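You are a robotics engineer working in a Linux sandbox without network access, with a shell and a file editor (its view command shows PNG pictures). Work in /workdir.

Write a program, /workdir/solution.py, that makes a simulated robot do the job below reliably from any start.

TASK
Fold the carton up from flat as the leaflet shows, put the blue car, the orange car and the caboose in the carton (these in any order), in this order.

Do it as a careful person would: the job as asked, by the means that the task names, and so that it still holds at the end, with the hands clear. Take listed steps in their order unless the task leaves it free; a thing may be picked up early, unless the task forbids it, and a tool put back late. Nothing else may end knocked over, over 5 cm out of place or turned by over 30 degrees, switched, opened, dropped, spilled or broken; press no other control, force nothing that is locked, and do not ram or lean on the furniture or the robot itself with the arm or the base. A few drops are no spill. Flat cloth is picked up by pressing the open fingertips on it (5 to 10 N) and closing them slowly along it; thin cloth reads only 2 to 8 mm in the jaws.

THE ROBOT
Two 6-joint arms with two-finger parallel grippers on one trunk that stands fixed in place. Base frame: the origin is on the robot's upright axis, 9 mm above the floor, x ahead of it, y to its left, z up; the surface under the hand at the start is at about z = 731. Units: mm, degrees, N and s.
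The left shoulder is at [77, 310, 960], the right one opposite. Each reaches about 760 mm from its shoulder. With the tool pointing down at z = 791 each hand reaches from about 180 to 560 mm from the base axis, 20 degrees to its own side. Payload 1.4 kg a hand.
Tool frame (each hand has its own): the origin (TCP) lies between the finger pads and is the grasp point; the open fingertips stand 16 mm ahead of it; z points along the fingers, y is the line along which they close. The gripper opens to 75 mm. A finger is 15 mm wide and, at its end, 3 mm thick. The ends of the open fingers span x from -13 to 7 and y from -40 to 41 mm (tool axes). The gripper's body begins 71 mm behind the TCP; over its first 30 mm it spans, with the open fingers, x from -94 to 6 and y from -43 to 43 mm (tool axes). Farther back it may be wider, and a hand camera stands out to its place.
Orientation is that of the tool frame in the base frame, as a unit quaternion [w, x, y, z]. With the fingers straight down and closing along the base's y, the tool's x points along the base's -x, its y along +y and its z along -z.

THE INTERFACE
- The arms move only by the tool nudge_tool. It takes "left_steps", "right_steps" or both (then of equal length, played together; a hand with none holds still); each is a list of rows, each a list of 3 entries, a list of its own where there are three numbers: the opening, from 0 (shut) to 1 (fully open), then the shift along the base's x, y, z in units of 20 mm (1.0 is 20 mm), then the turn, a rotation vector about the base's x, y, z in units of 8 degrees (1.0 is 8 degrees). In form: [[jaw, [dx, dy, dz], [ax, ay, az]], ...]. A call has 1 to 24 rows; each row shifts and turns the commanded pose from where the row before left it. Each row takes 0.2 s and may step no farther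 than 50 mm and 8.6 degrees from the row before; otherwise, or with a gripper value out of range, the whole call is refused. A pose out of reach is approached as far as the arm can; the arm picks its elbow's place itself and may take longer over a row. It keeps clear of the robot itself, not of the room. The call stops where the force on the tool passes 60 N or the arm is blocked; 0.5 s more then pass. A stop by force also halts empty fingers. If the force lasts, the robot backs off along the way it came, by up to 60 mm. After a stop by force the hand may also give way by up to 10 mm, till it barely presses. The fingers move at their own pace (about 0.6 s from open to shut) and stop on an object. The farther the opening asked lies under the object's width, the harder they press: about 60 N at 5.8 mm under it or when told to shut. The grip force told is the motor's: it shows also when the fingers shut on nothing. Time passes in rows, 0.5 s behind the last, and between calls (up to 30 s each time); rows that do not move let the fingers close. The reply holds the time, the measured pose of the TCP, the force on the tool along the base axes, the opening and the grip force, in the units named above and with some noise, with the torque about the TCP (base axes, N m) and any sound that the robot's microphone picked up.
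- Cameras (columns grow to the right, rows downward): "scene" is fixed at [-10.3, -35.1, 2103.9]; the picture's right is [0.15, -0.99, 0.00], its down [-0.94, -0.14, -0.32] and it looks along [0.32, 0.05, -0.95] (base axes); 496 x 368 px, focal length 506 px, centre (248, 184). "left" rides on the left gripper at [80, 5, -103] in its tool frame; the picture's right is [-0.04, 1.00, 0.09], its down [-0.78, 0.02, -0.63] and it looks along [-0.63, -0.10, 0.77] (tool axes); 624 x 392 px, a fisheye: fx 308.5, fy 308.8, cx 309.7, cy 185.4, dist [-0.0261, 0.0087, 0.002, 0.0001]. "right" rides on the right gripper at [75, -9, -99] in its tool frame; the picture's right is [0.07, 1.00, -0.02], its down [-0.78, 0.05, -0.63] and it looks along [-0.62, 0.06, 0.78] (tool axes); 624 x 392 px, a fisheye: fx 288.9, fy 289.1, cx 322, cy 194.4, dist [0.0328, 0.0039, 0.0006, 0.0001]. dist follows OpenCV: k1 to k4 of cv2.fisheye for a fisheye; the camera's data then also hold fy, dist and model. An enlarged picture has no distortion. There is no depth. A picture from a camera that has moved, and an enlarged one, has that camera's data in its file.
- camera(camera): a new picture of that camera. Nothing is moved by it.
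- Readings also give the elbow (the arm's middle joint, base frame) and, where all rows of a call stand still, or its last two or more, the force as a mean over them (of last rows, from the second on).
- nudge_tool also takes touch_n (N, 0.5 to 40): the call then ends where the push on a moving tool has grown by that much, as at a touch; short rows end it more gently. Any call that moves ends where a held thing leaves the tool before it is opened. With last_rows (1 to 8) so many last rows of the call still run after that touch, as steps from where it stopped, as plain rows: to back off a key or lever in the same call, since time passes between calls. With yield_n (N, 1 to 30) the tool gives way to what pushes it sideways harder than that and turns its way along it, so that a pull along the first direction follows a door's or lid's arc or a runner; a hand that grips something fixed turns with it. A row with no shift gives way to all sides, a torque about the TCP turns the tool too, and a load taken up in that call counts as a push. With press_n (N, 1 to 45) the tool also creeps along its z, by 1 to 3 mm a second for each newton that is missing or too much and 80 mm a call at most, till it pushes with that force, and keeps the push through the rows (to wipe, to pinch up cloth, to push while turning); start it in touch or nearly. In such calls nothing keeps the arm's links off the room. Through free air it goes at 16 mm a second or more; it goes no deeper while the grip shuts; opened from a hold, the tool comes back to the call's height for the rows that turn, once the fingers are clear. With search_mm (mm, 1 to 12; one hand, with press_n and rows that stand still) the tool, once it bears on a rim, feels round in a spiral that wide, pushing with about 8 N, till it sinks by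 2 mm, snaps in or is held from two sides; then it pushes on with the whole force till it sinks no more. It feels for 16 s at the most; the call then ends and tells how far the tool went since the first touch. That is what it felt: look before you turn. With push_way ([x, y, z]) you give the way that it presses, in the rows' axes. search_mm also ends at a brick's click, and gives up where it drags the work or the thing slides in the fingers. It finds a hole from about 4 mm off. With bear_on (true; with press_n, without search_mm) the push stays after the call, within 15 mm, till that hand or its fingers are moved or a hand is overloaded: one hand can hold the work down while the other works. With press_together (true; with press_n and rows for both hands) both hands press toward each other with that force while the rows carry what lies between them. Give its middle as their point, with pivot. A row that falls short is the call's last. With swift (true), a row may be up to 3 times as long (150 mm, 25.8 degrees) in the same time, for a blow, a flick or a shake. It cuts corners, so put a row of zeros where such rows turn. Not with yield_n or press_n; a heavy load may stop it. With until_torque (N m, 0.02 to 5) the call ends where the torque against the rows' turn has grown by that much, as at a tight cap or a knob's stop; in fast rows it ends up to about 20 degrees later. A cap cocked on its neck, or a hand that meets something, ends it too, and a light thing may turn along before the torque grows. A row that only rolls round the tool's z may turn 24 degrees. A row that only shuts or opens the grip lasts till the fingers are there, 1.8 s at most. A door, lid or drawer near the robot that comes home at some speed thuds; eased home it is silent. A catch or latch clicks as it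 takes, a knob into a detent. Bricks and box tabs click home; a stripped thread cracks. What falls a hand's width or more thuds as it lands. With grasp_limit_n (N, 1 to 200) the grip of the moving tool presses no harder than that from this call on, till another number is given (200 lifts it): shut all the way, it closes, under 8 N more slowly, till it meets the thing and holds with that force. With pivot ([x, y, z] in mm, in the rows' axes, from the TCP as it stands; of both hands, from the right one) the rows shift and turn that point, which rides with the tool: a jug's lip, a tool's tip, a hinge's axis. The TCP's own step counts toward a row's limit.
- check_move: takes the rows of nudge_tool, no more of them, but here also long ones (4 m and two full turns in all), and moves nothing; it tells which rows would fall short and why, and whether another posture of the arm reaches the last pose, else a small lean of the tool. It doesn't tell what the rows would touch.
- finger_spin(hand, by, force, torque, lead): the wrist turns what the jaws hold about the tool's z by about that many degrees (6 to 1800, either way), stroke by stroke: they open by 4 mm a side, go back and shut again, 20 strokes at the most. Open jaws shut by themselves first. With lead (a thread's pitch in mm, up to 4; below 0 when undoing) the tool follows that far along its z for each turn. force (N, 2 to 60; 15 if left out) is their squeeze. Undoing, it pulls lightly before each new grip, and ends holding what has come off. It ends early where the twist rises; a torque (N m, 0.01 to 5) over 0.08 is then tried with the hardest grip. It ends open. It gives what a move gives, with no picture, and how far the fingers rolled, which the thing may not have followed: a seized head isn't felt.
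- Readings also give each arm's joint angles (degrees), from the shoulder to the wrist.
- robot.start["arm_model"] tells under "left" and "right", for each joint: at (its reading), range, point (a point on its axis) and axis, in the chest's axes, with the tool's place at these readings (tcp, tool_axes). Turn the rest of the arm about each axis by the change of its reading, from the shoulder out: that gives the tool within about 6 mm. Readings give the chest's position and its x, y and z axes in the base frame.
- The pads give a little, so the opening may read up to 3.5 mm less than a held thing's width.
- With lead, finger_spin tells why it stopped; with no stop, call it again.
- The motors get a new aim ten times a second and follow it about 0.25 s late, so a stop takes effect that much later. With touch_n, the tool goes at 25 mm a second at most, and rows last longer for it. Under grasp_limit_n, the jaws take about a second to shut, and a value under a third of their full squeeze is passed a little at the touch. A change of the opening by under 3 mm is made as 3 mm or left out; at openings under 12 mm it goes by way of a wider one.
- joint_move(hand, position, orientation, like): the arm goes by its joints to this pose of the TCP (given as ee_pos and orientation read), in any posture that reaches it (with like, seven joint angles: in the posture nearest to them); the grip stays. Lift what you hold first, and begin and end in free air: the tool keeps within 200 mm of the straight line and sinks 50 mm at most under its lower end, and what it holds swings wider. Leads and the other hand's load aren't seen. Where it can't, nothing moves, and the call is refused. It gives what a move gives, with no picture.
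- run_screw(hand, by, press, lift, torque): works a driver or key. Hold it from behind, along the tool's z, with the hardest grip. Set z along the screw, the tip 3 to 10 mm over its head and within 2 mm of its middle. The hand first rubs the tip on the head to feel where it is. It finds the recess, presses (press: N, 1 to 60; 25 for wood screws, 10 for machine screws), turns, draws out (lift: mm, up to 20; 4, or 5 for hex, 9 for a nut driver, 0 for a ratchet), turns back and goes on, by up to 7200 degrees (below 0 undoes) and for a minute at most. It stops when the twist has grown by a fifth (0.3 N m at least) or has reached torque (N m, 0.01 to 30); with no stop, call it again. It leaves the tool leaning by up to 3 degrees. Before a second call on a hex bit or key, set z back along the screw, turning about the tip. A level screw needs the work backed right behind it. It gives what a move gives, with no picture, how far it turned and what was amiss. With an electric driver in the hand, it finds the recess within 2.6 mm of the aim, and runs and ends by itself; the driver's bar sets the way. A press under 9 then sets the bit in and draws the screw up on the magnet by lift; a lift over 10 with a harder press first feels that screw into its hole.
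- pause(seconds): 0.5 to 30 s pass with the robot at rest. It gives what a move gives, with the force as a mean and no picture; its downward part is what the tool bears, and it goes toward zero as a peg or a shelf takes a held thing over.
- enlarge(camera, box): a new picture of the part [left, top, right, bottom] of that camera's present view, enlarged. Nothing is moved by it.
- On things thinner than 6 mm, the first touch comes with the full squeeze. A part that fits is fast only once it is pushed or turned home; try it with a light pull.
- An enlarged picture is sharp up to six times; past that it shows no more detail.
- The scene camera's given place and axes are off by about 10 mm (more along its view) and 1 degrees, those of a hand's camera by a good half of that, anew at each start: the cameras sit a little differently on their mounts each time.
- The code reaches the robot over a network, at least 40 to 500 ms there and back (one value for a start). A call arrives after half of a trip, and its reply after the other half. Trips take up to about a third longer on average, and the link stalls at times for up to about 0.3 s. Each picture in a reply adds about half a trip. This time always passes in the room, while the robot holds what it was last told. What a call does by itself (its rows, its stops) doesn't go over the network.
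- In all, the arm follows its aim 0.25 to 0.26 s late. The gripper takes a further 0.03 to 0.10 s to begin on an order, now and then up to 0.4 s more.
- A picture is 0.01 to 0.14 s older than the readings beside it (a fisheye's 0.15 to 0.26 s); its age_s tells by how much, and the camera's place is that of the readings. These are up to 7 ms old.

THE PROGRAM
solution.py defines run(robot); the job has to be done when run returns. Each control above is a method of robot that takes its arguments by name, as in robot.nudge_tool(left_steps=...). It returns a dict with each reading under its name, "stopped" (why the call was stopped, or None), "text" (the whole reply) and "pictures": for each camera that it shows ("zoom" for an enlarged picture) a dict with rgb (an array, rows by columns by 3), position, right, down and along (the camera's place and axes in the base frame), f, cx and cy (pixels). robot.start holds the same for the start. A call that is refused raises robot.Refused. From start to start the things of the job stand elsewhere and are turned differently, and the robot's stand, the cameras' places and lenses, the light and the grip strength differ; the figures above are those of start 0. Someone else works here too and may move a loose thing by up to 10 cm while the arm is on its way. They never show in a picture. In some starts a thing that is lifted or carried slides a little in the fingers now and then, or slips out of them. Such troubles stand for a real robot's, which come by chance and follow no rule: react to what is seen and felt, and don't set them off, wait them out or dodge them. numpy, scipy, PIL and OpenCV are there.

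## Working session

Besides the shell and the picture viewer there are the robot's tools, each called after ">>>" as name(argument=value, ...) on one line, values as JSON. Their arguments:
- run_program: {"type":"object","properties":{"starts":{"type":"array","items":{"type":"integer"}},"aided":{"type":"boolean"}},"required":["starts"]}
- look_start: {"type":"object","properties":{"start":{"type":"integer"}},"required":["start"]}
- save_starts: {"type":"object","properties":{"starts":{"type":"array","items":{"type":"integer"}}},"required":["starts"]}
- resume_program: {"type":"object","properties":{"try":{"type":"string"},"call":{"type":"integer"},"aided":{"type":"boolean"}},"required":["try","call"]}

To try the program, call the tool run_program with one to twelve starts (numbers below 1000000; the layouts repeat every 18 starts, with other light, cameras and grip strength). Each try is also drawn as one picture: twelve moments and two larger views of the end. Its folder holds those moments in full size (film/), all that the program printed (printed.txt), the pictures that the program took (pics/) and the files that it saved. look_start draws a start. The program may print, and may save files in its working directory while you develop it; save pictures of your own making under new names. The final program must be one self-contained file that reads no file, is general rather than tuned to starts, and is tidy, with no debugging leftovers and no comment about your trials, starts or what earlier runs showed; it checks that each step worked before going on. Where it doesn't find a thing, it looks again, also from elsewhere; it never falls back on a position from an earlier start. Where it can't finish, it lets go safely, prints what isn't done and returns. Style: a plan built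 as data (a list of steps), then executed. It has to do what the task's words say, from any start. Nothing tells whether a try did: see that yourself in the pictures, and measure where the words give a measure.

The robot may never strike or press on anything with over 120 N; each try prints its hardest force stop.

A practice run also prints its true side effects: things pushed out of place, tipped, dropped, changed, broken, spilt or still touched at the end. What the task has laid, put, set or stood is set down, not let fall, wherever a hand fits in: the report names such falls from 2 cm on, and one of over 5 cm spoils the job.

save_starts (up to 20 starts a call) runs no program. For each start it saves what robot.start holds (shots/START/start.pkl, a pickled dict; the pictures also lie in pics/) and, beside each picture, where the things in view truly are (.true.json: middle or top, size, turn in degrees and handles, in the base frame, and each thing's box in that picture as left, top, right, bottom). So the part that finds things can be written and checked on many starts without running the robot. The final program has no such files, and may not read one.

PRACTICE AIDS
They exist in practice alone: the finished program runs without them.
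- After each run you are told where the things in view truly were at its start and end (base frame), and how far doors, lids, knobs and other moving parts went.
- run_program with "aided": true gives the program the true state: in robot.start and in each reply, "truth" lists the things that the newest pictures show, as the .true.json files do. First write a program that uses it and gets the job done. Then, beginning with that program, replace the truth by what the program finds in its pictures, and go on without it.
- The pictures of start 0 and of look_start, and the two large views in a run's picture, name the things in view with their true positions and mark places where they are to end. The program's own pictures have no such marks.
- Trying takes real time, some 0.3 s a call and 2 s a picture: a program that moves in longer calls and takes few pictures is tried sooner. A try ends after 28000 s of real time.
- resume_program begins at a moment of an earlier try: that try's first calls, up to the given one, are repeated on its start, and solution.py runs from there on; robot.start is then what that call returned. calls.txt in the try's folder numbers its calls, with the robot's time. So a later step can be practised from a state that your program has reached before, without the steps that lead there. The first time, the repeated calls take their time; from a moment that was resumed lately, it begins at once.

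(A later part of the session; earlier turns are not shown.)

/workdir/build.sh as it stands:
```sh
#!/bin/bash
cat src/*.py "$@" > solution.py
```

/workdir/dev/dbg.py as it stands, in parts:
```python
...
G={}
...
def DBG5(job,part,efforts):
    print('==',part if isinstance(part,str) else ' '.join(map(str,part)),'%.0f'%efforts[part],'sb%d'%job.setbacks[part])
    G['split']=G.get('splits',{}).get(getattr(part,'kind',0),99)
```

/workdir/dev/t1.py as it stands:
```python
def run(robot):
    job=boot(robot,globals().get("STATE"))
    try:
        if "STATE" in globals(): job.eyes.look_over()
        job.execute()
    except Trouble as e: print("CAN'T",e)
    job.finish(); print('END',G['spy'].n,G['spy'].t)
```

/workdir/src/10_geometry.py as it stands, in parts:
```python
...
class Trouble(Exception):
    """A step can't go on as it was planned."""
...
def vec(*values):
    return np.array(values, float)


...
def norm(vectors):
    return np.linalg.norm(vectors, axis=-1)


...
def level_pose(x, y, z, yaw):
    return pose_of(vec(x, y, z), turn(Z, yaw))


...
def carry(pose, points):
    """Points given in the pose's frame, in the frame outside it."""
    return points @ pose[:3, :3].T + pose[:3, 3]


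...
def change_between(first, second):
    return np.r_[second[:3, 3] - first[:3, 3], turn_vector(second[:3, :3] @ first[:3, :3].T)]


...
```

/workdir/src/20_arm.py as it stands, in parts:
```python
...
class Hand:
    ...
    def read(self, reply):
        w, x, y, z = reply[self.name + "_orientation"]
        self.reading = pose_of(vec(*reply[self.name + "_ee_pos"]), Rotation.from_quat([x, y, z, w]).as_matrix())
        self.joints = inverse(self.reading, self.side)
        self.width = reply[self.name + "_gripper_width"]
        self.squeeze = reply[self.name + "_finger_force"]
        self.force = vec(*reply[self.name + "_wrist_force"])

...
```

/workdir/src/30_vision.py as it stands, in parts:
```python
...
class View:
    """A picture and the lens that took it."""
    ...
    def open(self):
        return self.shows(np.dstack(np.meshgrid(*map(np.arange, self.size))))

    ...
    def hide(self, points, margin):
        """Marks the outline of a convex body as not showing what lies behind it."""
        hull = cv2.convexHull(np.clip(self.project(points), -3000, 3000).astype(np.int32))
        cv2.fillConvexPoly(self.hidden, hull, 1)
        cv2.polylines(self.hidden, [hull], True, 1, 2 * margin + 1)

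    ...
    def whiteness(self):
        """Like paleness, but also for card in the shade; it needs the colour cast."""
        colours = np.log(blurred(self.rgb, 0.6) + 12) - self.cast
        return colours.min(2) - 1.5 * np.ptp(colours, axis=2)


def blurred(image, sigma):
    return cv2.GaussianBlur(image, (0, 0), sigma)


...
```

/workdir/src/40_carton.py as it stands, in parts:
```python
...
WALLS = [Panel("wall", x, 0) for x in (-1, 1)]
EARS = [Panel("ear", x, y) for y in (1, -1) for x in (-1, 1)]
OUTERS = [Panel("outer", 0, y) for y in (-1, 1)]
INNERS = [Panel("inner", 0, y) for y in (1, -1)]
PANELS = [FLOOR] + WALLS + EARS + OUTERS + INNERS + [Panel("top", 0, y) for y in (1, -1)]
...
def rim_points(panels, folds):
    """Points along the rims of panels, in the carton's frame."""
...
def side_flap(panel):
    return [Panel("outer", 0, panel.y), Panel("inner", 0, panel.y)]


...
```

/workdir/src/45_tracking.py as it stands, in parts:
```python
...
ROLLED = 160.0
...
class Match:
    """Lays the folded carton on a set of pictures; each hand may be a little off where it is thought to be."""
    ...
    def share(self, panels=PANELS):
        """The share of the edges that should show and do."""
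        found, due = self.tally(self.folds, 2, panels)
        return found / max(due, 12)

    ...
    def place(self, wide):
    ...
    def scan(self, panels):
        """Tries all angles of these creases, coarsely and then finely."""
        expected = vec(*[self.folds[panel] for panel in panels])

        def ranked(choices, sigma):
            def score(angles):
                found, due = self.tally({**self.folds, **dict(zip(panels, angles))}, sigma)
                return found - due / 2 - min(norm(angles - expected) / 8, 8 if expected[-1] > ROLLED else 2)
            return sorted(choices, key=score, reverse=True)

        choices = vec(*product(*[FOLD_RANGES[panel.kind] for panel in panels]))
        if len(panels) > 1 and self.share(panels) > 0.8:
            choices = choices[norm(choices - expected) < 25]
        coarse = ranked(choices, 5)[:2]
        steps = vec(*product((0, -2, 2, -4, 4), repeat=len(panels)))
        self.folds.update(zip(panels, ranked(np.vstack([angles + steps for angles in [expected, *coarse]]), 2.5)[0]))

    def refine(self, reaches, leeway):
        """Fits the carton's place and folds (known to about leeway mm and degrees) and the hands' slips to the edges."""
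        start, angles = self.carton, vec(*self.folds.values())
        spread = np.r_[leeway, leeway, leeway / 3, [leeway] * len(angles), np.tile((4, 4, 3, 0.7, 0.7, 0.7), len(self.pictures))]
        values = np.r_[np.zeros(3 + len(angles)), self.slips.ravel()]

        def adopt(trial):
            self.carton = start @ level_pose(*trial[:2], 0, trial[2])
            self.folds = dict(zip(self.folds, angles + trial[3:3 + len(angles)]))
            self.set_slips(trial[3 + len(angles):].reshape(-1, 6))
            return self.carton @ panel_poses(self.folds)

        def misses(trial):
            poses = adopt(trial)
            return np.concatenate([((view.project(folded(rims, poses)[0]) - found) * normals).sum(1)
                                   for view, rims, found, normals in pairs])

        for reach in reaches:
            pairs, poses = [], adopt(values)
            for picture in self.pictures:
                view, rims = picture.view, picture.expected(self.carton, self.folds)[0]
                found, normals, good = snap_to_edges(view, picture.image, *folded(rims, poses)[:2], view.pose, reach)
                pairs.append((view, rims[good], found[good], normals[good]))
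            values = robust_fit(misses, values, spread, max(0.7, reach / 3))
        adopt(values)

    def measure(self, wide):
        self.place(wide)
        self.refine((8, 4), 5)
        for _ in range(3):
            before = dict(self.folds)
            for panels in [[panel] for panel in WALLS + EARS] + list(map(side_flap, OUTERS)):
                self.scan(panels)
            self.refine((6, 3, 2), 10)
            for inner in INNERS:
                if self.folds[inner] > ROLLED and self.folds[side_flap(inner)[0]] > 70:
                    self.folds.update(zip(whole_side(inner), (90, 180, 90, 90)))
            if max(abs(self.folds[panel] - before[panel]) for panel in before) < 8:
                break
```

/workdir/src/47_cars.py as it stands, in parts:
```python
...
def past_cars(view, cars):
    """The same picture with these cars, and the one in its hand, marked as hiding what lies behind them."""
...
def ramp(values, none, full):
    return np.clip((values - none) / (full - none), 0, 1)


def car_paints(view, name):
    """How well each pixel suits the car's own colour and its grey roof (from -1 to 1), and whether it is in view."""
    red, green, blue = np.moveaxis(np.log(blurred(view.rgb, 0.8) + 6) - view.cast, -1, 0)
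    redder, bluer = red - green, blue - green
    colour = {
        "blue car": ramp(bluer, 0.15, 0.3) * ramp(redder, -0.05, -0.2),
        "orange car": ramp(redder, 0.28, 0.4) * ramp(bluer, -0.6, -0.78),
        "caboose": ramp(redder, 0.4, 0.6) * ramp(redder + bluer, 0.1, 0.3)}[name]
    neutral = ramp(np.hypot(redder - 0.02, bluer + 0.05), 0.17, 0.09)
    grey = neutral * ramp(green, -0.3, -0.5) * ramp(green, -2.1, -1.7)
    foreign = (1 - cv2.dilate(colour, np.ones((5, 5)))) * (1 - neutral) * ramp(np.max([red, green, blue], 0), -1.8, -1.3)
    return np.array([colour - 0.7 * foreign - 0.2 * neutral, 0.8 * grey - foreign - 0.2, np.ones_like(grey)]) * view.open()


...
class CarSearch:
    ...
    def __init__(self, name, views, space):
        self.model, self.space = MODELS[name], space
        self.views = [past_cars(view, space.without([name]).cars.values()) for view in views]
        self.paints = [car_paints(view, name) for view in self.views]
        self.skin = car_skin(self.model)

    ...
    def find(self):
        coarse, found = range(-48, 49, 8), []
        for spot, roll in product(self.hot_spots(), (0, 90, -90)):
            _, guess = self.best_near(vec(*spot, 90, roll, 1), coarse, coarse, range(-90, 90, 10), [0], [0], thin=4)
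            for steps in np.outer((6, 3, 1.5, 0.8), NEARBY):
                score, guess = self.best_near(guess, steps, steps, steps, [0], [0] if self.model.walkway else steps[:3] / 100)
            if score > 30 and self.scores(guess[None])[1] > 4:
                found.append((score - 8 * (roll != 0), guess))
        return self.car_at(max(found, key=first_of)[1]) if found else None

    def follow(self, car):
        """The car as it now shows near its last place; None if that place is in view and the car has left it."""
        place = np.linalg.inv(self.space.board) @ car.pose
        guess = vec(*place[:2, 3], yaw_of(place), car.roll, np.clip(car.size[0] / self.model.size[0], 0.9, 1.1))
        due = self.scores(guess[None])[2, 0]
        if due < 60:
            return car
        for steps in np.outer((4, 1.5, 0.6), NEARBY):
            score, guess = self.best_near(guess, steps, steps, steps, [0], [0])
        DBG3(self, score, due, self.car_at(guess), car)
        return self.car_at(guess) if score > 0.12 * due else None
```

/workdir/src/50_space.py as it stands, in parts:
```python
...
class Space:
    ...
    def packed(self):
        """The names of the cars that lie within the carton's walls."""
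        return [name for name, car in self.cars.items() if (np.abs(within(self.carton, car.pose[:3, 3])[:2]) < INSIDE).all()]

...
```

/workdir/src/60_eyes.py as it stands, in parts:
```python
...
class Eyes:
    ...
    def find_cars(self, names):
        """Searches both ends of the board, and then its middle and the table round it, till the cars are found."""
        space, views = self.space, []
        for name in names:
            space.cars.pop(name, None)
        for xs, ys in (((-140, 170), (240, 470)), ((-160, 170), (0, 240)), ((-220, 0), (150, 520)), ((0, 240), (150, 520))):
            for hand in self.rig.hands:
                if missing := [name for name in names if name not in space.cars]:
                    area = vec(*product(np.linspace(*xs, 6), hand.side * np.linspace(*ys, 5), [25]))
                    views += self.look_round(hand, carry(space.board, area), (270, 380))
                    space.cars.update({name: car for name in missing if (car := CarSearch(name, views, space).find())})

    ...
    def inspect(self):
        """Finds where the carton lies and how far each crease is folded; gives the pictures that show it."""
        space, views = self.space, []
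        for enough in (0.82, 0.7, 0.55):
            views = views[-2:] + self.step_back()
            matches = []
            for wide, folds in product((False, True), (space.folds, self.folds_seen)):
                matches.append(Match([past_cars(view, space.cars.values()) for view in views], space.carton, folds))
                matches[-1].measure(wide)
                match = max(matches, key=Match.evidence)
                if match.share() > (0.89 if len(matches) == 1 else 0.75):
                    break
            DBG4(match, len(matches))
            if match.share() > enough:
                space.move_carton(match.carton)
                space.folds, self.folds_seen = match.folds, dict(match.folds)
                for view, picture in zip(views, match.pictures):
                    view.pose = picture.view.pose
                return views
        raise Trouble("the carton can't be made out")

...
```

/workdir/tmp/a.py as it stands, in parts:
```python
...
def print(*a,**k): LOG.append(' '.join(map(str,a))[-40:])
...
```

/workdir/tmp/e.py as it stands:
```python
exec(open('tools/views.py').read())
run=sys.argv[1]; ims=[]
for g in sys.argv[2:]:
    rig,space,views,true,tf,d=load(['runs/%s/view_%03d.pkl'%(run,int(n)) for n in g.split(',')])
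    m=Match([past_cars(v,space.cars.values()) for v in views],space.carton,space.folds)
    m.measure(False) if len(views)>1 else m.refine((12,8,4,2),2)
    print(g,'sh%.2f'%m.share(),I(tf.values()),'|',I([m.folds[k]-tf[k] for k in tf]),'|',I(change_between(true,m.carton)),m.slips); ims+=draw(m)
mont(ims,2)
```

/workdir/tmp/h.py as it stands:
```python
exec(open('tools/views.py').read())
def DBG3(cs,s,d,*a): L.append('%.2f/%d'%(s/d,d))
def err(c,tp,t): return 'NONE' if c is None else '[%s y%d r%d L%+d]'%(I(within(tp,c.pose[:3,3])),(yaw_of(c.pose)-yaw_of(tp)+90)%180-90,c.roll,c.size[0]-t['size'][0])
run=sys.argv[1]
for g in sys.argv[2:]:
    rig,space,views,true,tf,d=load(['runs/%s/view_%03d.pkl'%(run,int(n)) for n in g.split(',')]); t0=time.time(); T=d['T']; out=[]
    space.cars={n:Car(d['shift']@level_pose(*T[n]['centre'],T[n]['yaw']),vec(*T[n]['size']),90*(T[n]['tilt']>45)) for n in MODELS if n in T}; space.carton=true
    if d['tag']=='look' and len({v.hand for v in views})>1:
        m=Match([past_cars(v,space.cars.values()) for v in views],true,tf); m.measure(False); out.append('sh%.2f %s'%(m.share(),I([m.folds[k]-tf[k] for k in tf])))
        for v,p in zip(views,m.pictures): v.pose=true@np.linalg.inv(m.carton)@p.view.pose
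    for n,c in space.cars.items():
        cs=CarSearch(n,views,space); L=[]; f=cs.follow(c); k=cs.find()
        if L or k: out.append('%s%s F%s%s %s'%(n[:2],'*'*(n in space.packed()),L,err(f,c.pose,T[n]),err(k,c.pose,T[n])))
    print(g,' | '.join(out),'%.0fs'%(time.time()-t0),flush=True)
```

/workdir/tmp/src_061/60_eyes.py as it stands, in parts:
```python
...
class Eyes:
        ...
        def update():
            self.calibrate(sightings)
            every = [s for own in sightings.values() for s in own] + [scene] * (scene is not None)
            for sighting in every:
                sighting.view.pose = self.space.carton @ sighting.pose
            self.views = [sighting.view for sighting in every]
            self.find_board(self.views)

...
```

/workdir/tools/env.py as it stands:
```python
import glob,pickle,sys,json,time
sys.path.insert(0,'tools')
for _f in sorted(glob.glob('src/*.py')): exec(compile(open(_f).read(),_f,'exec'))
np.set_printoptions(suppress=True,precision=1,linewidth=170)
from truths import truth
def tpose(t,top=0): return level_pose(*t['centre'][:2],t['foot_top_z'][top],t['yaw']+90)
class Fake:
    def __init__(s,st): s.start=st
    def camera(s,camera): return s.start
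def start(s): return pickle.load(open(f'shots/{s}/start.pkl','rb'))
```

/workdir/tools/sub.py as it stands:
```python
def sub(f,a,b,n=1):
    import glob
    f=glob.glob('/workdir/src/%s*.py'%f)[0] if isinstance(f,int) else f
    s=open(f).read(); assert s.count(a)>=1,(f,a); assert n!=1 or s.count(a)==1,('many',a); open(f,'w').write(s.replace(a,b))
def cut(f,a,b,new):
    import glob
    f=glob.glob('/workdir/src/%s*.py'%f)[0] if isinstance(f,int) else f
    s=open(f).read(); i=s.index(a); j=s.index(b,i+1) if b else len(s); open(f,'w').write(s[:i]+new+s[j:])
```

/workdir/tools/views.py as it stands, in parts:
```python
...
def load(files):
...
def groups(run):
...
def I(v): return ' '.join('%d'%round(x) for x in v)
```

View /workdir/tmp/m.png

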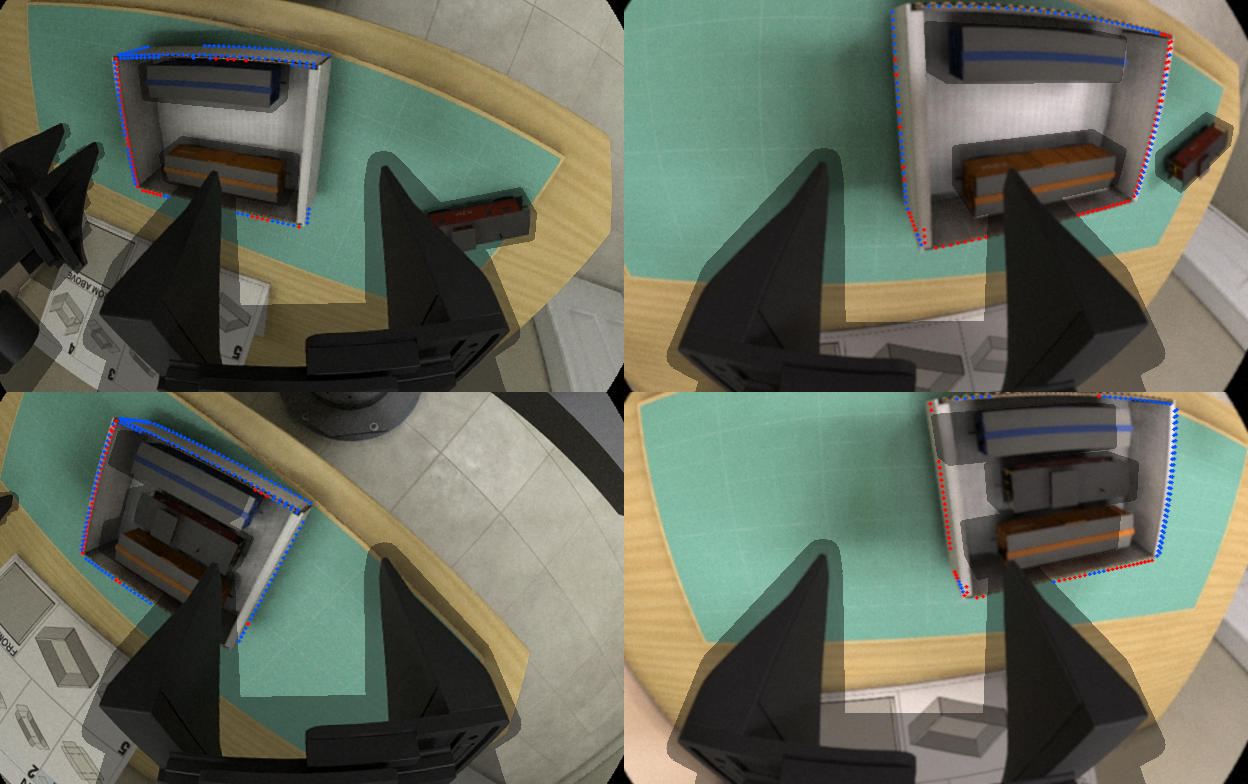

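```bash
cd /workdir && export OMP_NUM_THREADS=1 && cat tmp/b.py && python3 - <<'E'
exec(open('tools/sub.py').read())
cut(45,'    def measure(',None,'''    def held_square(self):
        """The creases that the rolled side walls hold at their final angles."""
        rolled = [inner for inner in INNERS if self.folds[inner] > ROLLED and self.folds[side_flap(inner)[0]] > 70]
        panels = sum(map(whole_side, rolled), WALLS if len(rolled) == 2 else [])
        return {panel: 179.0 if panel in INNERS else 89.5 for panel in panels}

    def measure(self, wide):
        self.place(wide)
        self.refine((8, 4), 5)
        for _ in range(3):
            before = dict(self.folds)
            for panels in [[panel] for panel in WALLS + EARS if panel not in self.held_square()] + list(map(side_flap, OUTERS)):
                self.scan(panels)
            self.refine((6, 3, 2), 10)
            if max(abs(self.folds[panel] - before[panel]) for panel in before) < 8:
                break


''')
sub(45,'''        start, angles = self.carton, vec(*self.folds.values())
        spread = np.r_[leeway, leeway, leeway / 3, [leeway] * len(angles), np.tile''','''        self.folds.update(self.held_square())
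        start, angles = self.carton, vec(*self.folds.values())
        play = [0.3 if panel in self.held_square() else leeway for panel in self.folds]
        spread = np.r_[leeway, leeway, leeway / 3, play, np.tile''')
sub(45,'''        coarse = ranked(choices, 5)[:2]
''','''        if panels[0] in WALLS and self.held_square():
            choices = choices[choices[:, 0] > 70]
        coarse = ranked(choices, 5)[:2]
''')
E
cat > tmp/b.py <<'E'
exec(open('tools/views.py').read())
K=float(sys.argv[1])
def whiteness(self):
    c=np.log(blurred(self.rgb,.6)+12)-self.cast
    return K*np.tanh(c.min(2)/K)-1.5*np.ptp(c,axis=2)
if K: View.whiteness=whiteness
for run in sys.argv[2:]:
    gs=[g for g in groups('runs/'+run) if len(g)>1 and int(g[0].split('_')[-1][:-4])<660]; E=[]; S=[]
    for g in gs:
        rig,space,views,true,tf,d=load(g); views=[past_cars(v,space.cars.values()) for v in views if v.hand]
        m=Match(views,true@level_pose(6,-5,0,2),tf); m.measure(False); S.append(m.share())
        E.append([max(abs(m.folds[k]-tf[k]) for k in P) for P in(WALLS,EARS,OUTERS,INNERS)]+[norm(change_between(true,m.carton)[:2])])
    print(K,run,I(100*vec(*S)),'mean',np.mean(E,0),'max',np.max(E,0),flush=True)
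E
(python3 tmp/b.py 0 062_start8 058_start8 055_start0 057_start10 > tmp/o1 & python3 tmp/b.py 0.9 062_start8 058_start8 055_start0 057_start10 > tmp/o2; wait); cat tmp/o1 tmp/o2
```

```text
exec(open('tools/views.py').read())
for run in sys.argv[1:]:
  for g in groups('runs/'+run):
    if len(g)<2: continue
    rig,space,views,true,tf,d=load(g); t=time.time()
    m=Match(views[:2],space.carton,space.folds); m.measure(False)
    print(d['n'],'sh%.2f'%m.share(),change_between(true,m.carton)[[0,1,5]],'| true',I(tf.values()),'| err',I(m.folds[p]-tf[p] for p in tf),'|',I(m.slips[:,:3].ravel()),'%.0fs'%(time.time()-t),flush=True)
0.0 062_start8 89 90 88 77 77 84 79 83 mean [0.4 0.2 0.2 0.3 2.2] max [0.6 0.2 0.3 0.3 4.7]
0.0 058_start8 95 96 96 95 96 94 95 94 93 93 91 90 mean [0.8 0.5 1.1 1.4 1.3] max [1.3 1.8 3.  3.2 2.8]
0.0 055_start0 95 84 mean [1.5 0.2 1.3 0.7 3.8] max [2.5 0.2 2.5 1.1 4.6]
0.0 057_start10 96 97 96 95 94 93 93 95 92 92 93 94 93 mean [0.6 0.7 0.8 1.6 1.8] max [1.  3.1 3.3 3.4 2.5]
0.9 062_start8 91 92 91 79 84 86 81 86 mean [0.4 0.2 0.1 0.3 2. ] max [0.5 0.2 0.2 0.3 3.7]
0.9 058_start8 96 97 96 95 97 94 95 93 93 92 90 90 mean [0.9 0.5 1.  1.3 1.3] max [1.8 1.4 2.7 2.5 2.8]
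0.9 055_start0 96 86 mean [1.5 0.2 1.2 0.6 3.7] max [2.4 0.2 2.1 1.  4.6]
0.9 057_start10 96 98 96 95 94 93 94 95 93 93 92 92 93 mean [0.7 0.5 0.9 2.  1.6] max [1.3 1.3 3.1 3.1 2.2]
```

```bash
cd /workdir && export OMP_NUM_THREADS=1 && python3 - <<'E'
exec(open('tools/sub.py').read())
sub(30,"return colours.min(2) - 1.5","return 0.9 * np.tanh(colours.min(2) / 0.9) - 1.5")
sub(60,'''        space, views = self.space, []
        for enough in (0.82, 0.7, 0.55):''','''        space, views, shade = self.space, [], 0.1 * bool(self.space.packed())
        for enough in (0.82 - shade, 0.7 - shade, 0.55):''')
sub(60,"if match.share() > (0.89 if","if match.share() + shade > (0.89 if")
sub(47,"def car_paints(view, name):","def car_paints(view, name, card):")
sub(47,'''(from -1 to 1), and whether it is in view."""
''','''(from -1 to 1), and whether it is in view.

    Shaded card is as grey as a roof, so grey tells little within the outline of the card points.
    """
    outside = copy(view)
    outside.hidden = 0 * view.hidden
    outside.hide(card, 0)
''')
sub(47,"ramp(green, -2.1, -1.7)\n","ramp(green, -2.1, -1.7) * (1 - 0.6 * outside.hidden)\n")
sub(47,"[car_paints(view, name) for view","[car_paints(view, name, carry(space.carton, rim_points(PANELS, space.folds))) for view")
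sub(47,"score > 0.12 * due","score > 0.05 * due")
sub(47,"if score > 30 and","if score > 20 and")
E
python3 tmp/h.py 062_start8 481,483 487,493 522,524 536 555,557 590,592 597,599 603,607 611,615 648,650 655,657 661,665 671,675 | tr -d "'" | sed 's/ r0//g;s/ L+0//g'
```

```text
481,483 sh0.91 0 0 0 0 0 0 0 0 0 0 | bl* F[0.32/327][0 0 -1 y0] [0 0 -1 y0] | ca F[0.48/208][0 3 -1 y0] [-1 3 -2 y1 L-4] 4s
487,493 bl* F[0.31/508][-3 1 -1 y0] [-5 0 -1 y0] | or F[0.18/144][15 -1 -2 y2] [29 -3 -7 y3] | ca F[0.51/106][-8 -1 -1 y0] [-6 0 -2 y-2 L-3] 3s
522,524 sh0.91 0 0 0 0 0 0 0 0 0 0 | bl* F[0.21/355][-2 -1 -1 y0] [0 0 -1 y0] | ca F[0.40/81][-5 -2 -1 y0] [-3 0 -3 y0 L-11] 3s
536 or F[0.70/216][-6 2 -2 y0] [-20 2 -2 y0] 1s
555,557 sh0.79 0 0 0 0 0 0 0 0 0 0 | bl* F[0.33/390][-1 0 -1 y0] [-1 0 -1 y0] | or* F[0.27/247][0 -1 -1 y0] [1 0 -1 y0] | ca F[0.52/170][1 -1 -1 y0] [-4 1 -3 y-1 L-10] 4s
590,592 sh0.83 0 0 0 0 0 0 0 0 0 0 | bl* F[0.23/369][0 1 -1 y0] [4 1 -1 y0] | or* F[0.11/306][4 3 -1 y0] [2 25 -1 y0] | ca F[0.49/189][5 -2 -1 y2] [-2 -1 -3 y-1 L-11] 5s
597,599 sh0.86 0 0 0 0 0 0 0 0 0 0 | bl* F[0.26/383][0 0 -1 y0] [-2 0 -1 y0] | or* F[0.25/230][-6 1 -1 y0] [1 1 -1 y0] | ca F[0.44/76][-4 -2 -1 y0] [-4 -2 -2 y1 L-8] 4s
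603,607 bl* F[0.30/475][-1 0 -1 y0] [0 0 -1 y0] | or* F[0.33/354][5 -1 -1 y0] [13 -1 -1 y0] 4s
611,615 bl* F[0.21/287][-7 1 -1 y0] [6 1 -1 y0] | or* F[0.26/506][-5 0 -1 y0] [-33 0 -1 y0] 3s
648,650 sh0.82 0 0 0 0 0 0 0 0 0 0 | bl* F[0.25/358][-2 1 -1 y0] [-2 1 -1 y0] | or* F[0.14/241][7 3 -1 y1] [-15 25 -1 y1] | ca* F[0.11/267][-3 -3 -1 y0] [2 -3 -2 y0 L-6] 4s
655,657 sh0.85 0 0 0 0 0 0 0 0 0 0 | bl* F[0.30/378][1 0 -1 y0] [-15 0 -1 y0] | or* F[0.30/112][3 2 -1 y1] [-2 28 -1 y3] | ca* F[0.20/174][-7 -1 -1 y0] [20 -1 1 y0 L+9] 4s
661,665 bl* F[0.23/128][-1 0 -1 y3] [29 1 -1 y3] | or* F[0.42/504][-1 0 -1 y0] [-13 0 -1 y0] | ca* F[0.13/323][7 -2 -1 y0] [11 0 2 y0 L+14] 3s
671,675 bl* F[0.29/510][-3 1 -1 y0] [0 1 -1 y0] | or* F[0.31/196][-12 -2 -1 y1] [-4 -2 -1 y1] | ca* F[0.14/292][-11 -3 -1 y0] [0 -3 -1 y0 L+2] 4s
```

```bash
cd /workdir && python3 - <<'E'
exec(open('tools/sub.py').read())
sub('dev/dbg.py',"    G['split']=G.get('splits'","    if sum(job.setbacks.values())>G.get('most',4): raise Trouble('dev stop')\n    G['split']=G.get('splits'")
E
./build.sh dev/dbg.py dev/t1.py
```

```text
(no output)
```

>>> run_program(starts=[0,10,13], aided=true)

```text
start 0: the program ran to its end; ended at 1174 s after 679 calls; force stops 0; side effects: none; picture: runs/063_start0/film.png
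truly, at the start (base frame, mm): carton middle [407.0, 32.0, 741.0], turned -93.0 degrees; blue car middle [557.0, -308.0, 764.0], turned -135.0 degrees; carton inside top [411.0, 32.0, 743.0], turned -93.0 degrees; orange car middle [407.0, -367.0, 762.0], turned 41.0 degrees; caboose middle [376.0, 389.0, 768.0], turned -83.0 degrees; carton right front ear middle [288.0, -106.0, 741.0], turned to -0.0 degrees (shut 90.0, open 0.0); carton right wall top middle [397.0, -143.0, 741.0], turned to 0.0 degrees (shut 90.0, open 0.0); carton right inner wall middle [395.0, -177.0, 741.0], turned to 0.0 degrees (shut 90.0, open 0.0); carton right outer wall middle [399.0, -109.0, 741.0], turned to 0.0 degrees (shut 90.0, open 0.0); carton front wall middle [295.0, 38.0, 741.0], turned to -0.0 degrees (shut 90.0, open 0.0); carton left inner wall middle [419.0, 240.0, 741.0], turned to 0.0 degrees (shut 90.0, open 0.0); carton right back ear middle [509.0, -119.0, 741.0], turned to -0.0 degrees (shut 90.0, open 0.0); stock box kit board middle [403.0, 30.0, 735.0], turned -82.0 degrees; carton left front ear middle [305.0, 183.0, 741.0], turned to -0.0 degrees (shut 90.0, open 0.0); carton left wall top middle [417.0, 207.0, 741.0], turned to -0.0 degrees (shut 90.0, open 0.0); carton left outer wall middle [415.0, 173.0, 741.0], turned to 0.0 degrees (shut 90.0, open 0.0)
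truly, at the end (base frame, mm): carton middle [408.0, 7.0, 741.0], turned -95.0 degrees; blue car middle [455.0, 2.0, 767.0], turned -95.0 degrees; carton inside top [412.0, 6.0, 743.0], turned -95.0 degrees; orange car middle [359.0, 4.0, 768.0], turned 84.0 degrees; caboose middle [404.0, 9.0, 771.0], turned 85.0 degrees; carton left wall top middle [417.0, 114.0, 803.0], turned to 81.6 degrees (shut 90.0, open 0.0); carton right wall top middle [399.0, -101.0, 803.0], turned to 81.8 degrees (shut 90.0, open 0.0); carton right front ear middle [354.0, -97.0, 771.0], turned to 89.7 degrees (shut 90.0, open 0.0); carton left outer wall middle [417.0, 117.0, 772.0], turned to 89.6 degrees (shut 90.0, open 0.0); carton right outer wall middle [398.0, -104.0, 772.0], turned to 89.6 degrees (shut 90.0, open 0.0); carton left inner wall middle [416.0, 110.0, 773.0], turned to 97.7 degrees (shut 90.0, open 0.0); carton right inner wall middle [399.0, -97.0, 773.0], turned to 97.5 degrees (shut 90.0, open 0.0); carton right back ear middle [443.0, -104.0, 771.0], turned to 89.7 degrees (shut 90.0, open 0.0); carton front wall middle [326.0, 13.0, 772.0], turned to 89.2 degrees (shut 90.0, open 0.0); stock box kit board middle [403.0, 31.0, 735.0], turned -82.0 degrees; carton back wall middle [489.0, 0.0, 772.0], turned to 89.2 degrees (shut 90.0, open 0.0)
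truly, parts that move: carton right front ear turns from 90 (shut) to 0 (open) degrees: -0 at the start, -2.2 to 89.8 on the way, 89.7 at the end; carton right wall top turns from 90 (shut) to 0 (open) degrees: 0 at the start, 0 to 82.4 on the way, 81.8 at the end; carton right inner wall turns from 90 (shut) to 0 (open) degrees: 0 at the start, 0 to 112.8 on the way, 97.5 at the end; carton right outer wall turns from 90 (shut) to 0 (open) degrees: 0 at the start, 0 to 90.1 on the way, 89.6 at the end; carton front wall turns from 90 (shut) to 0 (open) degrees: -0 at the start, -0 to 95.8 on the way, 89.2 at the end; carton left inner wall turns from 90 (shut) to 0 (open) degrees: 0 at the start, 0 to 110.5 on the way, 97.7 at the end; carton right back ear turns from 90 (shut) to 0 (open) degrees: -0 at the start, -0.9 to 89.8 on the way, 89.7 at the end; carton left front ear turns from 90 (shut) to 0 (open) degrees: -0 at the start, -2.2 to 96.1 on the way, 89.7 at the end

start 10: the program ran to its end; ended at 1240 s after 814 calls; force stops 0; side effects: none; picture: runs/063_start10/film.png
truly, at the start (base frame, mm): carton middle [409.0, 99.0, 746.0], turned -94.0 degrees; blue car middle [412.0, -186.0, 769.0], turned 160.0 degrees; carton inside top [413.0, 99.0, 748.0], turned -94.0 degrees; orange car middle [411.0, -261.0, 770.0], turned -20.0 degrees; caboose middle [518.0, 419.0, 772.0], turned 112.0 degrees; carton front wall middle [297.0, 108.0, 746.0], turned to 0.0 degrees (shut 90.0, open 0.0); carton right front ear middle [288.0, -36.0, 746.0], turned to 0.0 degrees (shut 90.0, open 0.0); carton left front ear middle [309.0, 252.0, 746.0], turned to 0.0 degrees (shut 90.0, open 0.0); stock box kit board middle [405.0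, 97.0, 740.0], turned -91.0 degrees; carton left outer wall middle [419.0, 241.0, 746.0], turned to 0.0 degrees (shut 90.0, open 0.0); carton right wall top middle [396.0, -75.0, 746.0], turned to 0.0 degrees (shut 90.0, open 0.0); carton right outer wall middle [398.0, -42.0, 746.0], turned to 0.0 degrees (shut 90.0, open 0.0); carton right inner wall middle [393.0, -109.0, 746.0], turned to 0.0 degrees (shut 90.0, open 0.0); carton left wall top middle [422.0, 274.0, 746.0], turned to 0.0 degrees (shut 90.0, open 0.0); carton left inner wall middle [424.0, 308.0, 746.0], turned to 0.0 degrees (shut 90.0, open 0.0); carton back wall middle [521.0, 91.0, 746.0], turned to 0.0 degrees (shut 90.0, open 0.0)
truly, at the end (base frame, mm): carton middle [393.0, 153.0, 746.0], turned -90.0 degrees; blue car middle [340.0, 166.0, 772.0], turned -90.0 degrees; carton inside top [397.0, 153.0, 748.0], turned -90.0 degrees; orange car middle [383.0, 160.0, 773.0], turned 91.0 degrees; caboose middle [435.0, 149.0, 775.0], turned 89.0 degrees; carton left wall top middle [393.0, 261.0, 807.0], turned to 93.3 degrees (shut 90.0, open 0.0); carton left outer wall middle [393.0, 264.0, 777.0], turned to 89.6 degrees (shut 90.0, open 0.0); carton left inner wall middle [393.0, 257.0, 777.0], turned to 86.0 degrees (shut 90.0, open 0.0); carton front wall middle [311.0, 154.0, 777.0], turned to 89.4 degrees (shut 90.0, open 0.0); carton back wall middle [474.0, 153.0, 777.0], turned to 89.4 degrees (shut 90.0, open 0.0); carton right wall top middle [392.0, 46.0, 807.0], turned to 94.0 degrees (shut 90.0, open 0.0); stock box kit board middle [406.0, 97.0, 740.0], turned -91.0 degrees; carton right inner wall middle [392.0, 50.0, 777.0], turned to 85.3 degrees (shut 90.0, open 0.0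); carton right outer wall middle [392.0, 42.0, 777.0], turned to 89.6 degrees (shut 90.0, open 0.0)
truly, parts that move: carton front wall turns from 90 (shut) to 0 (open) degrees: 0 at the start, 0 to 99.3 on the way, 89.4 at the end; carton right front ear turns from 90 (shut) to 0 (open) degrees: 0 at the start, -9.8 to 100.9 on the way, 89.7 at the end; carton left front ear turns from 90 (shut) to 0 (open) degrees: 0 at the start, -9.8 to 89.7 on the way, 89.7 at the end; carton left outer wall turns from 90 (shut) to 0 (open) degrees: 0 at the start, 0 to 90 on the way, 89.6 at the end; carton right wall top turns from 90 (shut) to 0 (open) degrees: 0 at the start, 0 to 94 on the way, 94 at the end; carton right outer wall turns from 90 (shut) to 0 (open) degrees: 0 at the start, 0 to 90.4 on the way, 89.6 at the end; carton right inner wall turns from 90 (shut) to 0 (open) degrees: 0 at the start, -0.6 to 100.3 on the way, 85.3 at the end; carton left wall top turns from 90 (shut) to 0 (open) degrees: 0 at the start, 0 to 94.5 on the way, 93.3 at the end

start 13: the program ran to its end; ended at 1502 s after 677 calls; force stops 0; side effects: none; picture: runs/063_start13/film.png
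truly, at the start (base frame, mm): carton middle [459.0, 112.0, 752.0], turned -98.0 degrees; blue car middle [526.0, -154.0, 775.0], turned 5.0 degrees; carton inside top [463.0, 112.0, 754.0], turned -98.0 degrees; orange car middle [497.0, -239.0, 776.0], turned 0.0 degrees; caboose middle [529.0, 404.0, 778.0], turned -22.0 degrees; carton left front ear middle [369.0, 271.0, 752.0], turned to 0.0 degrees (shut 90.0, open 0.0); carton front wall middle [348.0, 128.0, 752.0], turned to 0.0 degrees (shut 90.0, open 0.0); carton right front ear middle [330.0, -16.0, 752.0], turned to 0.0 degrees (shut 90.0, open 0.0); carton right inner wall middle [431.0, -94.0, 752.0], turned to 0.0 degrees (shut 90.0, open 0.0); carton right wall top middle [435.0, -61.0, 752.0], turned to 0.0 degrees (shut 90.0, open 0.0); carton left outer wall middle [479.0, 253.0, 752.0], turned to 0.0 degrees (shut 90.0, open 0.0); carton right outer wall middle [440.0, -28.0, 752.0], turned to 0.0 degrees (shut 90.0, open 0.0); stock box kit board middle [460.0, 118.0, 746.0], turned -81.0 degrees; carton left wall top middle [483.0, 286.0, 752.0], turned to 0.0 degrees (shut 90.0, open 0.0); carton left inner wall middle [488.0, 319.0, 752.0], turned to 0.0 degrees (shut 90.0, open 0.0); carton right back ear middle [549.0, -46.0, 752.0], turned to 0.0 degrees (shut 90.0, open 0.0)
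truly, at the end (base frame, mm): carton middle [393.0, 167.0, 752.0], turned -95.0 degrees; blue car middle [527.0, -154.0, 775.0], turned 5.0 degrees; carton inside top [397.0, 166.0, 754.0], turned -95.0 degrees; orange car middle [498.0, -239.0, 776.0], turned 0.0 degrees; caboose middle [529.0, 404.0, 778.0], turned -22.0 degrees; carton left front ear middle [342.0, 276.0, 795.0], turned to 93.9 degrees (shut 90.0, open 0.0); carton left wall top middle [408.0, 330.0, 784.0], turned to 74.1 degrees (shut 90.0, open 0.0); carton left inner wall middle [405.0, 302.0, 776.0], turned to 99.5 degrees (shut 90.0, open 0.0); carton left outer wall middle [405.0, 304.0, 766.0], turned to 27.0 degrees (shut 90.0, open 0.0); carton front wall middle [299.0, 175.0, 780.0], turned to 65.1 degrees (shut 90.0, open 0.0); carton left back ear middle [455.0, 264.0, 790.0], turned to 97.6 degrees (shut 90.0, open 0.0); carton back wall middle [481.0, 158.0, 782.0], turned to 75.8 degrees (shut 90.0, open 0.0); carton right front ear middle [321.0, 54.0, 794.0], turned to 72.6 degrees (shut 90.0, open 0.0); stock box kit board middle [461.0, 119.0, 746.0], turned -81.0 degrees; carton right back ear middle [435.0, 51.0, 790.0], turned to 83.8 degrees (shut 90.0, open 0.0); carton right inner wall middle [378.0, 9.0, 797.0], turned to 61.5 degrees (shut 90.0, open 0.0)
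truly, parts that move: carton left front ear turns from 90 (shut) to 0 (open) degrees: 0 at the start, -2.9 to 111.5 on the way, 93.9 at the end; carton front wall turns from 90 (shut) to 0 (open) degrees: 0 at the start, 0 to 97.4 on the way, 65.1 at the end; carton right front ear turns from 90 (shut) to 0 (open) degrees: 0 at the start, -2.9 to 90.4 on the way, 72.6 at the end; carton right inner wall turns from 90 (shut) to 0 (open) degrees: 0 at the start, 0 to 111.1 on the way, 61.5 at the end; carton right wall top turns from 90 (shut) to 0 (open) degrees: 0 at the start, 0 to 82 on the way, 47.9 at the end; carton left outer wall turns from 90 (shut) to 0 (open) degrees: 0 at the start, 0 to 90.1 on the way, 27 at the end; carton right outer wall turns from 90 (shut) to 0 (open) degrees: 0 at the start, 0 to 90.4 on the way, 12.3 at the end; carton left wall top turns from 90 (shut) to 0 (open) degrees: 0 at the start, -0.1 to 81 on the way, 74.1 at the end
```

```bash
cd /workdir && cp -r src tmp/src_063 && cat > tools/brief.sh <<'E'
#!/bin/bash
for r in "$@"; do echo "# $r"; grep -E "^==|LOOK|While|CAN|Not done|END|!|match|^carton|found" runs/$r/log.txt | cut -c1-${W:-150} | sed 's/ LOOK//; s/ 0 0 0 0 0 0 0 0 0 0 / 0 /' | awk '/^==/{printf "%s ",$0; next}{print}'; done
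E
chmod +x tools/brief.sh; tools/brief.sh 063_start0 063_start10 063_start13
```

```text
# 063_start0
carton [-8.2  2.7  2.3  0.   0.  -0. ] board [-1.9 -5.3  0.   0.   0.   1. ]
64 found ca[-4 -1 -6 y0 r0 L-3] bl[-1 4 -1 y0 r0 L+0] or[-2 -4 -2 y0 r0 L+0]
== wall -1 0 18 sb0 81 t125 r113 c29 16 0 0 0 0 0 0 0 0 0 err 0 -1 0 0 0 0 -1 -1 1 2 | -1 1 0
== wall -1 0 18 sb0 98 t171 r175 c49 24 0 0 0 0 0 0 0 0 0 err 0 0 0 0 0 0 0 -1 1 1 | -1 1 0
== wall -1 0 14 sb0 120 t235 r267 c80 71 0 -2 0 -2 0 0 0 0 0 err 0 0 0 0 0 0 -1 0 1 2 | -2 1 0
== wall 1 0 31 sb0 136 t268 r303 c91 71 0 -2 0 -2 0 0 0 0 0 err 0 0 0 1 0 0 0 0 1 1 | -1 0 0
153 t301 r341 c95 71 17 -2 0 -2 0 0 0 0 0 err 0 1 0 1 0 1 0 0 1 1 | 0 -1 1
== wall 1 0 20 sb0 171 t337 r381 c102 71 25 -2 0 -2 0 0 0 0 0 err 0 0 0 1 4 0 -1 0 1 2 | -1 -1 0
== wall 1 0 20 sb0 196 t388 r444 c114 71 72 -2 0 -2 -1 0 0 0 0 err 0 0 0 -1 0 0 -1 0 1 2 | -2 0 0
== ear -1 1 13 sb0 223 t436 r506 c122 56 72 80 -1 -2 -1 0 0 0 0 err 0 1 0 0 0 0 0 0 1 1 | -1 1 0
== ear -1 -1 16 sb0 247 t479 r565 c130 56 72 80 -1 80 -1 0 0 0 0 err 0 0 0 0 0 0 0 0 0 1 | -1 1 0
== ear 1 1 16 sb0 270 t525 r624 c138 56 56 80 78 80 -1 0 0 0 0 err 0 0 0 0 0 1 0 0 0 0 | -1 0 0
== ear 1 -1 17 sb0 293 t565 r680 c144 56 57 80 78 80 79 0 0 0 0 err 0 0 0 0 0 0 0 1 -1 -1 | -1 0 0
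== outer 0 -1 0 sb0 319 t621 r771 c156 72 57 79 78 80 79 33 0 0 38 err 0 0 0 0 0 0 1 1 -1 0 | -1 0 0
== outer 0 1 0 sb0 350 t683 r870 c170 72 58 80 78 79 78 24 34 39 37 err 0 -1 0 0 0 0 2 3 -3 -1 | 1 -1 0
== inner 0 1 0 sb0   ! 376 stopped in row 24 (left hand): the held thing left the tool; the commanded pose is now the measured one
  ! 379 heard: click, click
391 t771 r997 c179 87 88 90 90 80 78 22 90 179 37 err -6 1 0 0 -1 -1 2 0 0 -2 | 4 -1 0
== inner 0 -1 0 sb0   ! 409 stopped in row 24 (right hand): the held thing left the tool; the commanded pose is now the measured one
  ! 410 stopped in row 4 (right hand): the held thing left the tool; the commanded pose is now the measured one
  ! 413 heard: click, click
425 t831 r1089 c183 89 89 90 90 90 90 90 90 179 179 err 0 1 0 0 0 0 0 0 0 0 | -2 -1 1
== blue car 2 sb0 460 t886 r1131 c191 89 89 90 90 90 90 90 90 179 179 err 0 1 0 0 0 0 0 0 0 0 | -1 1 1 bl(47 -1 27 t0)[-1 1 -1 y0 r0 L+0]
== orange car 0 sb0 568 found ca[-4 -1 -6 y0 r0 L-3] bl[-3 0 -1 y0 r0 L+0]
568 t1020 r1232 c213 89 89 90 90 90 90 90 90 179 179 err 0 | 0 -2 1 bl(47 -1 27 t0)[-4 0 -1 y-1 r0 L+0] or(-49 -7 28 t0)[4 -1 -
== caboose 0 sb0 602 match 1 sh0.84
675 found bl[-1 -3 -1 y0 r0 L+0] ca[0 0 -2 y0 r0 L-2]
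675 t1162 r1357 c243 89 89 90 90 90 90 90 90 179 179 err 0 | -2 0 1 bl(47 -1 27 t0)[-1 -1 -1 y0 r0 L+0] ca(-4 2 31 t0)[1 1 -2 y
END 679 1173.5
# 063_start10
carton [-0.3  3.  -0.3  0.   0.  -0.3] board [ 3.2 -8.   0.   0.   0.  -0. ]
65 found ca[1 0 -2 y0 r0 L-8] bl[-3 6 -1 y-1 r0 L+0] or[4 -5 -1 y-1 r0 L+0]
== wall -1 0 7 sb0 82 t134 r114 c24 16 0 0 0 0 0 0 0 0 0 err 0 -1 1 1 0 0 -1 0 0 2 | -1 0 0
== wall -1 0 5 sb0 103 t185 r178 c41 23 0 0 0 0 0 0 0 0 0 err 0 0 0 0 1 0 -1 0 0 1 | -2 1 0
== wall -1 0 7 sb0 125 t248 r261 c65 74 0 -10 0 -10 0 0 0 0 0 err 0 0 0 0 0 1 0 -1 2 2 | -1 0 0
== wall 1 0 65 sb0 143 t293 r307 c78 74 0 -10 0 -10 1 1 0 0 0 err 0 0 0 1 0 0 0 0 1 1 | -1 1 0
162 t331 r346 c82 74 16 -10 0 -10 1 0 0 0 0 err 0 -1 0 0 0 1 0 -1 1 1 | -1 0 0
== wall 1 0 6 sb0 179 t370 r388 c92 73 25 -10 0 -10 1 0 0 0 0 err 0 0 0 1 0 1 0 0 1 1 | -2 1 1
== wall 1 0 6 sb0 201 t427 r461 c107 73 74 -10 -10 -10 -10 0 0 0 0 err 0 0 0 1 0 1 0 0 1 2 | -1 0 1
== ear -1 1 14 sb0 226 t481 r525 c118 59 74 81 -10 -6 -10 0 0 0 0 err 0 -1 0 1 0 1 0 0 2 1 | -2 0 1
== ear 1 1 16 sb0 248 t526 r584 c129 59 61 81 79 -6 -6 0 0 0 0 err 1 -1 0 0 1 1 0 1 0 1 | -2 1 1
== ear 1 -1 16 sb0 272 t575 r645 c136 59 58 81 79 -6 82 0 0 0 0 err 0 -1 0 0 1 0 0 0 0 1 | -2 2 1
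== ear -1 -1 17 sb0 While trying to fold the four ears in: no free way for the right hand
522 t648 r749 c144 59 58 81 79 -6 81 0 0 0 0 err 0 0 0 0 0 -1 0 0 1 1 | -2 0 1
== ear -1 -1 17 sb1 541 t687 r786 c154 74 58 81 78 -7 81 0 0 0 0 err 0 -1 0 0 0 0 1 0 0 0 | -1 1 0
565 t731 r839 c160 59 58 81 78 79 81 0 0 0 0 err 1 -1 0 0 0 0 0 1 0 1 | -2 0 1
== outer 0 1 0 sb0 595 t793 r939 c173 75 59 81 79 78 81 0 34 32 0 err 1 -1 0 0 0 0 0 2 -1 -1 | -1 -1 0
== outer 0 -1 29 sb0 612 t836 r974 c181 75 59 81 78 78 81 0 32 32 0 err 0 0 0 0 0 0 0 0 2 1 | -3 0 0
638 t894 r1064 c190 75 59 81 78 79 81 32 32 32 46 err 0 -1 0 0 0 0 3 -1 3 -3 | -2 0 1
== inner 0 1 0 sb0   ! 665 heard: click, click
678 match 2 sh0.88
678 t982 r1202 c216 87 88 90 90 81 83 30 90 179 46 err 0 -7 0 0 0 1 2 0 0 0 | -5 3 0
== inner 0 -1 5 sb0   ! 694 stopped in row 22 (right hand): the held thing left the tool; the commanded pose is now the measured one
  ! 695 heard: click, click
709 t1059 r1308 c224 89 89 90 90 90 90 90 90 179 179 err 0 | -1 1 0
== blue car 9 sb0 743 t1119 r1359 c232 89 89 90 90 90 90 90 90 179 179 err 0 | -1 1 0 bl(-52 13 27 t0)[2 0 -1 y0 r0 L+0]
== caboose 0 sb0 777 t1176 r1407 c239 89 89 90 90 90 90 90 90 179 179 err 0 | -2 2 0 bl(-52 13 27 t0)[5 -1 -1 y0 r0 L+0] ca(42 -4 30 t0)[-2 1 -2
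== orange car 8 sb0 810 t1230 r1456 c245 89 89 90 90 90 90 90 90 179 179 err 0 | -1 0 -1 bl(-53 13 27 t0)[4 -1 -1 y0 r0 L+0] ca(42 -4 30 t0)[-3 -5 
END 814 1239.7
# 063_start13
carton [-1.2  3.5 -1.7  0.   0.   0.6] board [ 1.9 -9.5  0.   0.   0.  -0.9]
112 found bl[1 -6 -1 y0 r0 L+0] ca[-1 1 -2 y0 r0 L-3]
== wall -1 0 2 sb0 129 t192 r177 c49 16 0 0 0 0 0 0 0 0 0 err 1 0 0 0 -3 0 -1 0 1 2 | -1 -1 0
== wall -1 0 6 sb0 147 t233 r227 c60 22 0 0 0 0 0 0 0 0 0 err 1 1 0 0 0 0 -1 0 1 2 | -1 1 0
== wall -1 0 0 sb0 171 t289 r296 c75 71 1 -3 0 -3 0 0 0 0 0 err 0 0 0 0 0 1 0 0 1 1 | 0 0 0
== wall 1 0 inf sb0 188 t330 r339 c86 72 1 -3 0 -3 0 0 0 0 0 err 0 0 0 0 0 0 0 -1 2 2 | -1 0 0
208 t369 r378 c90 71 16 -3 0 -3 0 0 0 0 0 err 0 0 0 0 0 1 0 0 2 1 | -1 1 0
== wall 1 0 15 sb0 228 t411 r422 c99 71 25 -3 0 -3 0 0 0 0 0 err 0 0 0 1 0 1 0 -1 2 0 | 0 0 0
== wall 1 0 15 sb0 251 t464 r492 c113 71 71 -3 -1 -3 -1 0 0 0 0 err 0 0 0 0 0 1 0 0 1 1 | -1 0 0
== ear -1 1 13 sb0 276 t511 r550 c122 57 71 81 -1 -3 -1 0 0 0 0 err 0 0 0 0 0 1 -1 0 1 2 | -1 -1 0
== ear 1 -1 14 sb0 299 t554 r607 c131 57 58 81 -1 -3 84 0 0 0 0 err 0 0 0 1 0 0 0 0 1 1 | 0 0 0
== ear 1 1 15 sb0 325 t604 r666 c139 57 59 81 81 -3 84 0 0 0 0 err 0 -1 0 0 0 0 1 0 1 -1 | -1 -1 0
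== ear -1 -1 16 sb0 349 t648 r724 c147 57 59 81 81 80 84 0 0 0 0 err 0 0 0 0 0 0 1 0 1 -1 | -1 0 0
== outer 0 1 0 sb0 376 t705 r814 c154 72 59 81 81 79 84 0 33 35 0 err 0 -1 0 0 0 0 0 3 -4 0 | -1 0 0
== outer 0 -1 32 sb0 393 t744 r853 c164 72 59 81 81 79 83 0 24 35 0 err 0 -1 0 0 0 0 0 3 -2 1 | 0 -1 0
419 t800 r944 c173 72 59 79 81 80 84 35 24 35 41 err 0 0 0 0 0 0 1 1 0 0 | -1 0 0
== inner 0 -1 15 sb0 464 t909 r1126 c186 80 79 80 81 81 85 54 23 35 108 err 0 -1 0 0 14 0 3 2 -1 -4 | 0 -1 0
== inner 0 1 0 sb0 513 match 2 sh0.83
513 t1013 r1326 c228 77 76 82 84 78 84 32 51 107 107 err 0 1 13 0 -1 0 -2 3 -2 4 | -1 2 -1
== inner 0 1 0 sb1 561 match 2 sh0.80
568 match 2 sh0.83
568 t1171 r1660 c383 65 76 91 96 80 83 13 27 174 107 err 0 1 0 1 0 0 -1 4 -23 1 | -1 -1 0
== inner 0 -1 15 sb1 618 match 2 sh0.79
625 match 2 sh0.82
625 t1347 r1987 c497 65 76 94 98 73 84 12 27 173 109 err 0 1 1 1 0 0 0 4 -20 0 | 0 0 0
== inner 0 1 0 sb2 673 match 2 sh0.83
673 t1467 r2177 c529 65 76 94 98 73 84 12 27 174 109 err 0 0 0 0 0 0 -1 3 -106 1 | -1 -1 0
== inner 0 -1 15 sb2 CAN'T dev stop
Not done: roll the side walls over till their tabs click (2 of 2 left)
Not done: put the cars in the carton (3 of 3 left)
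END 677 1502.4
```

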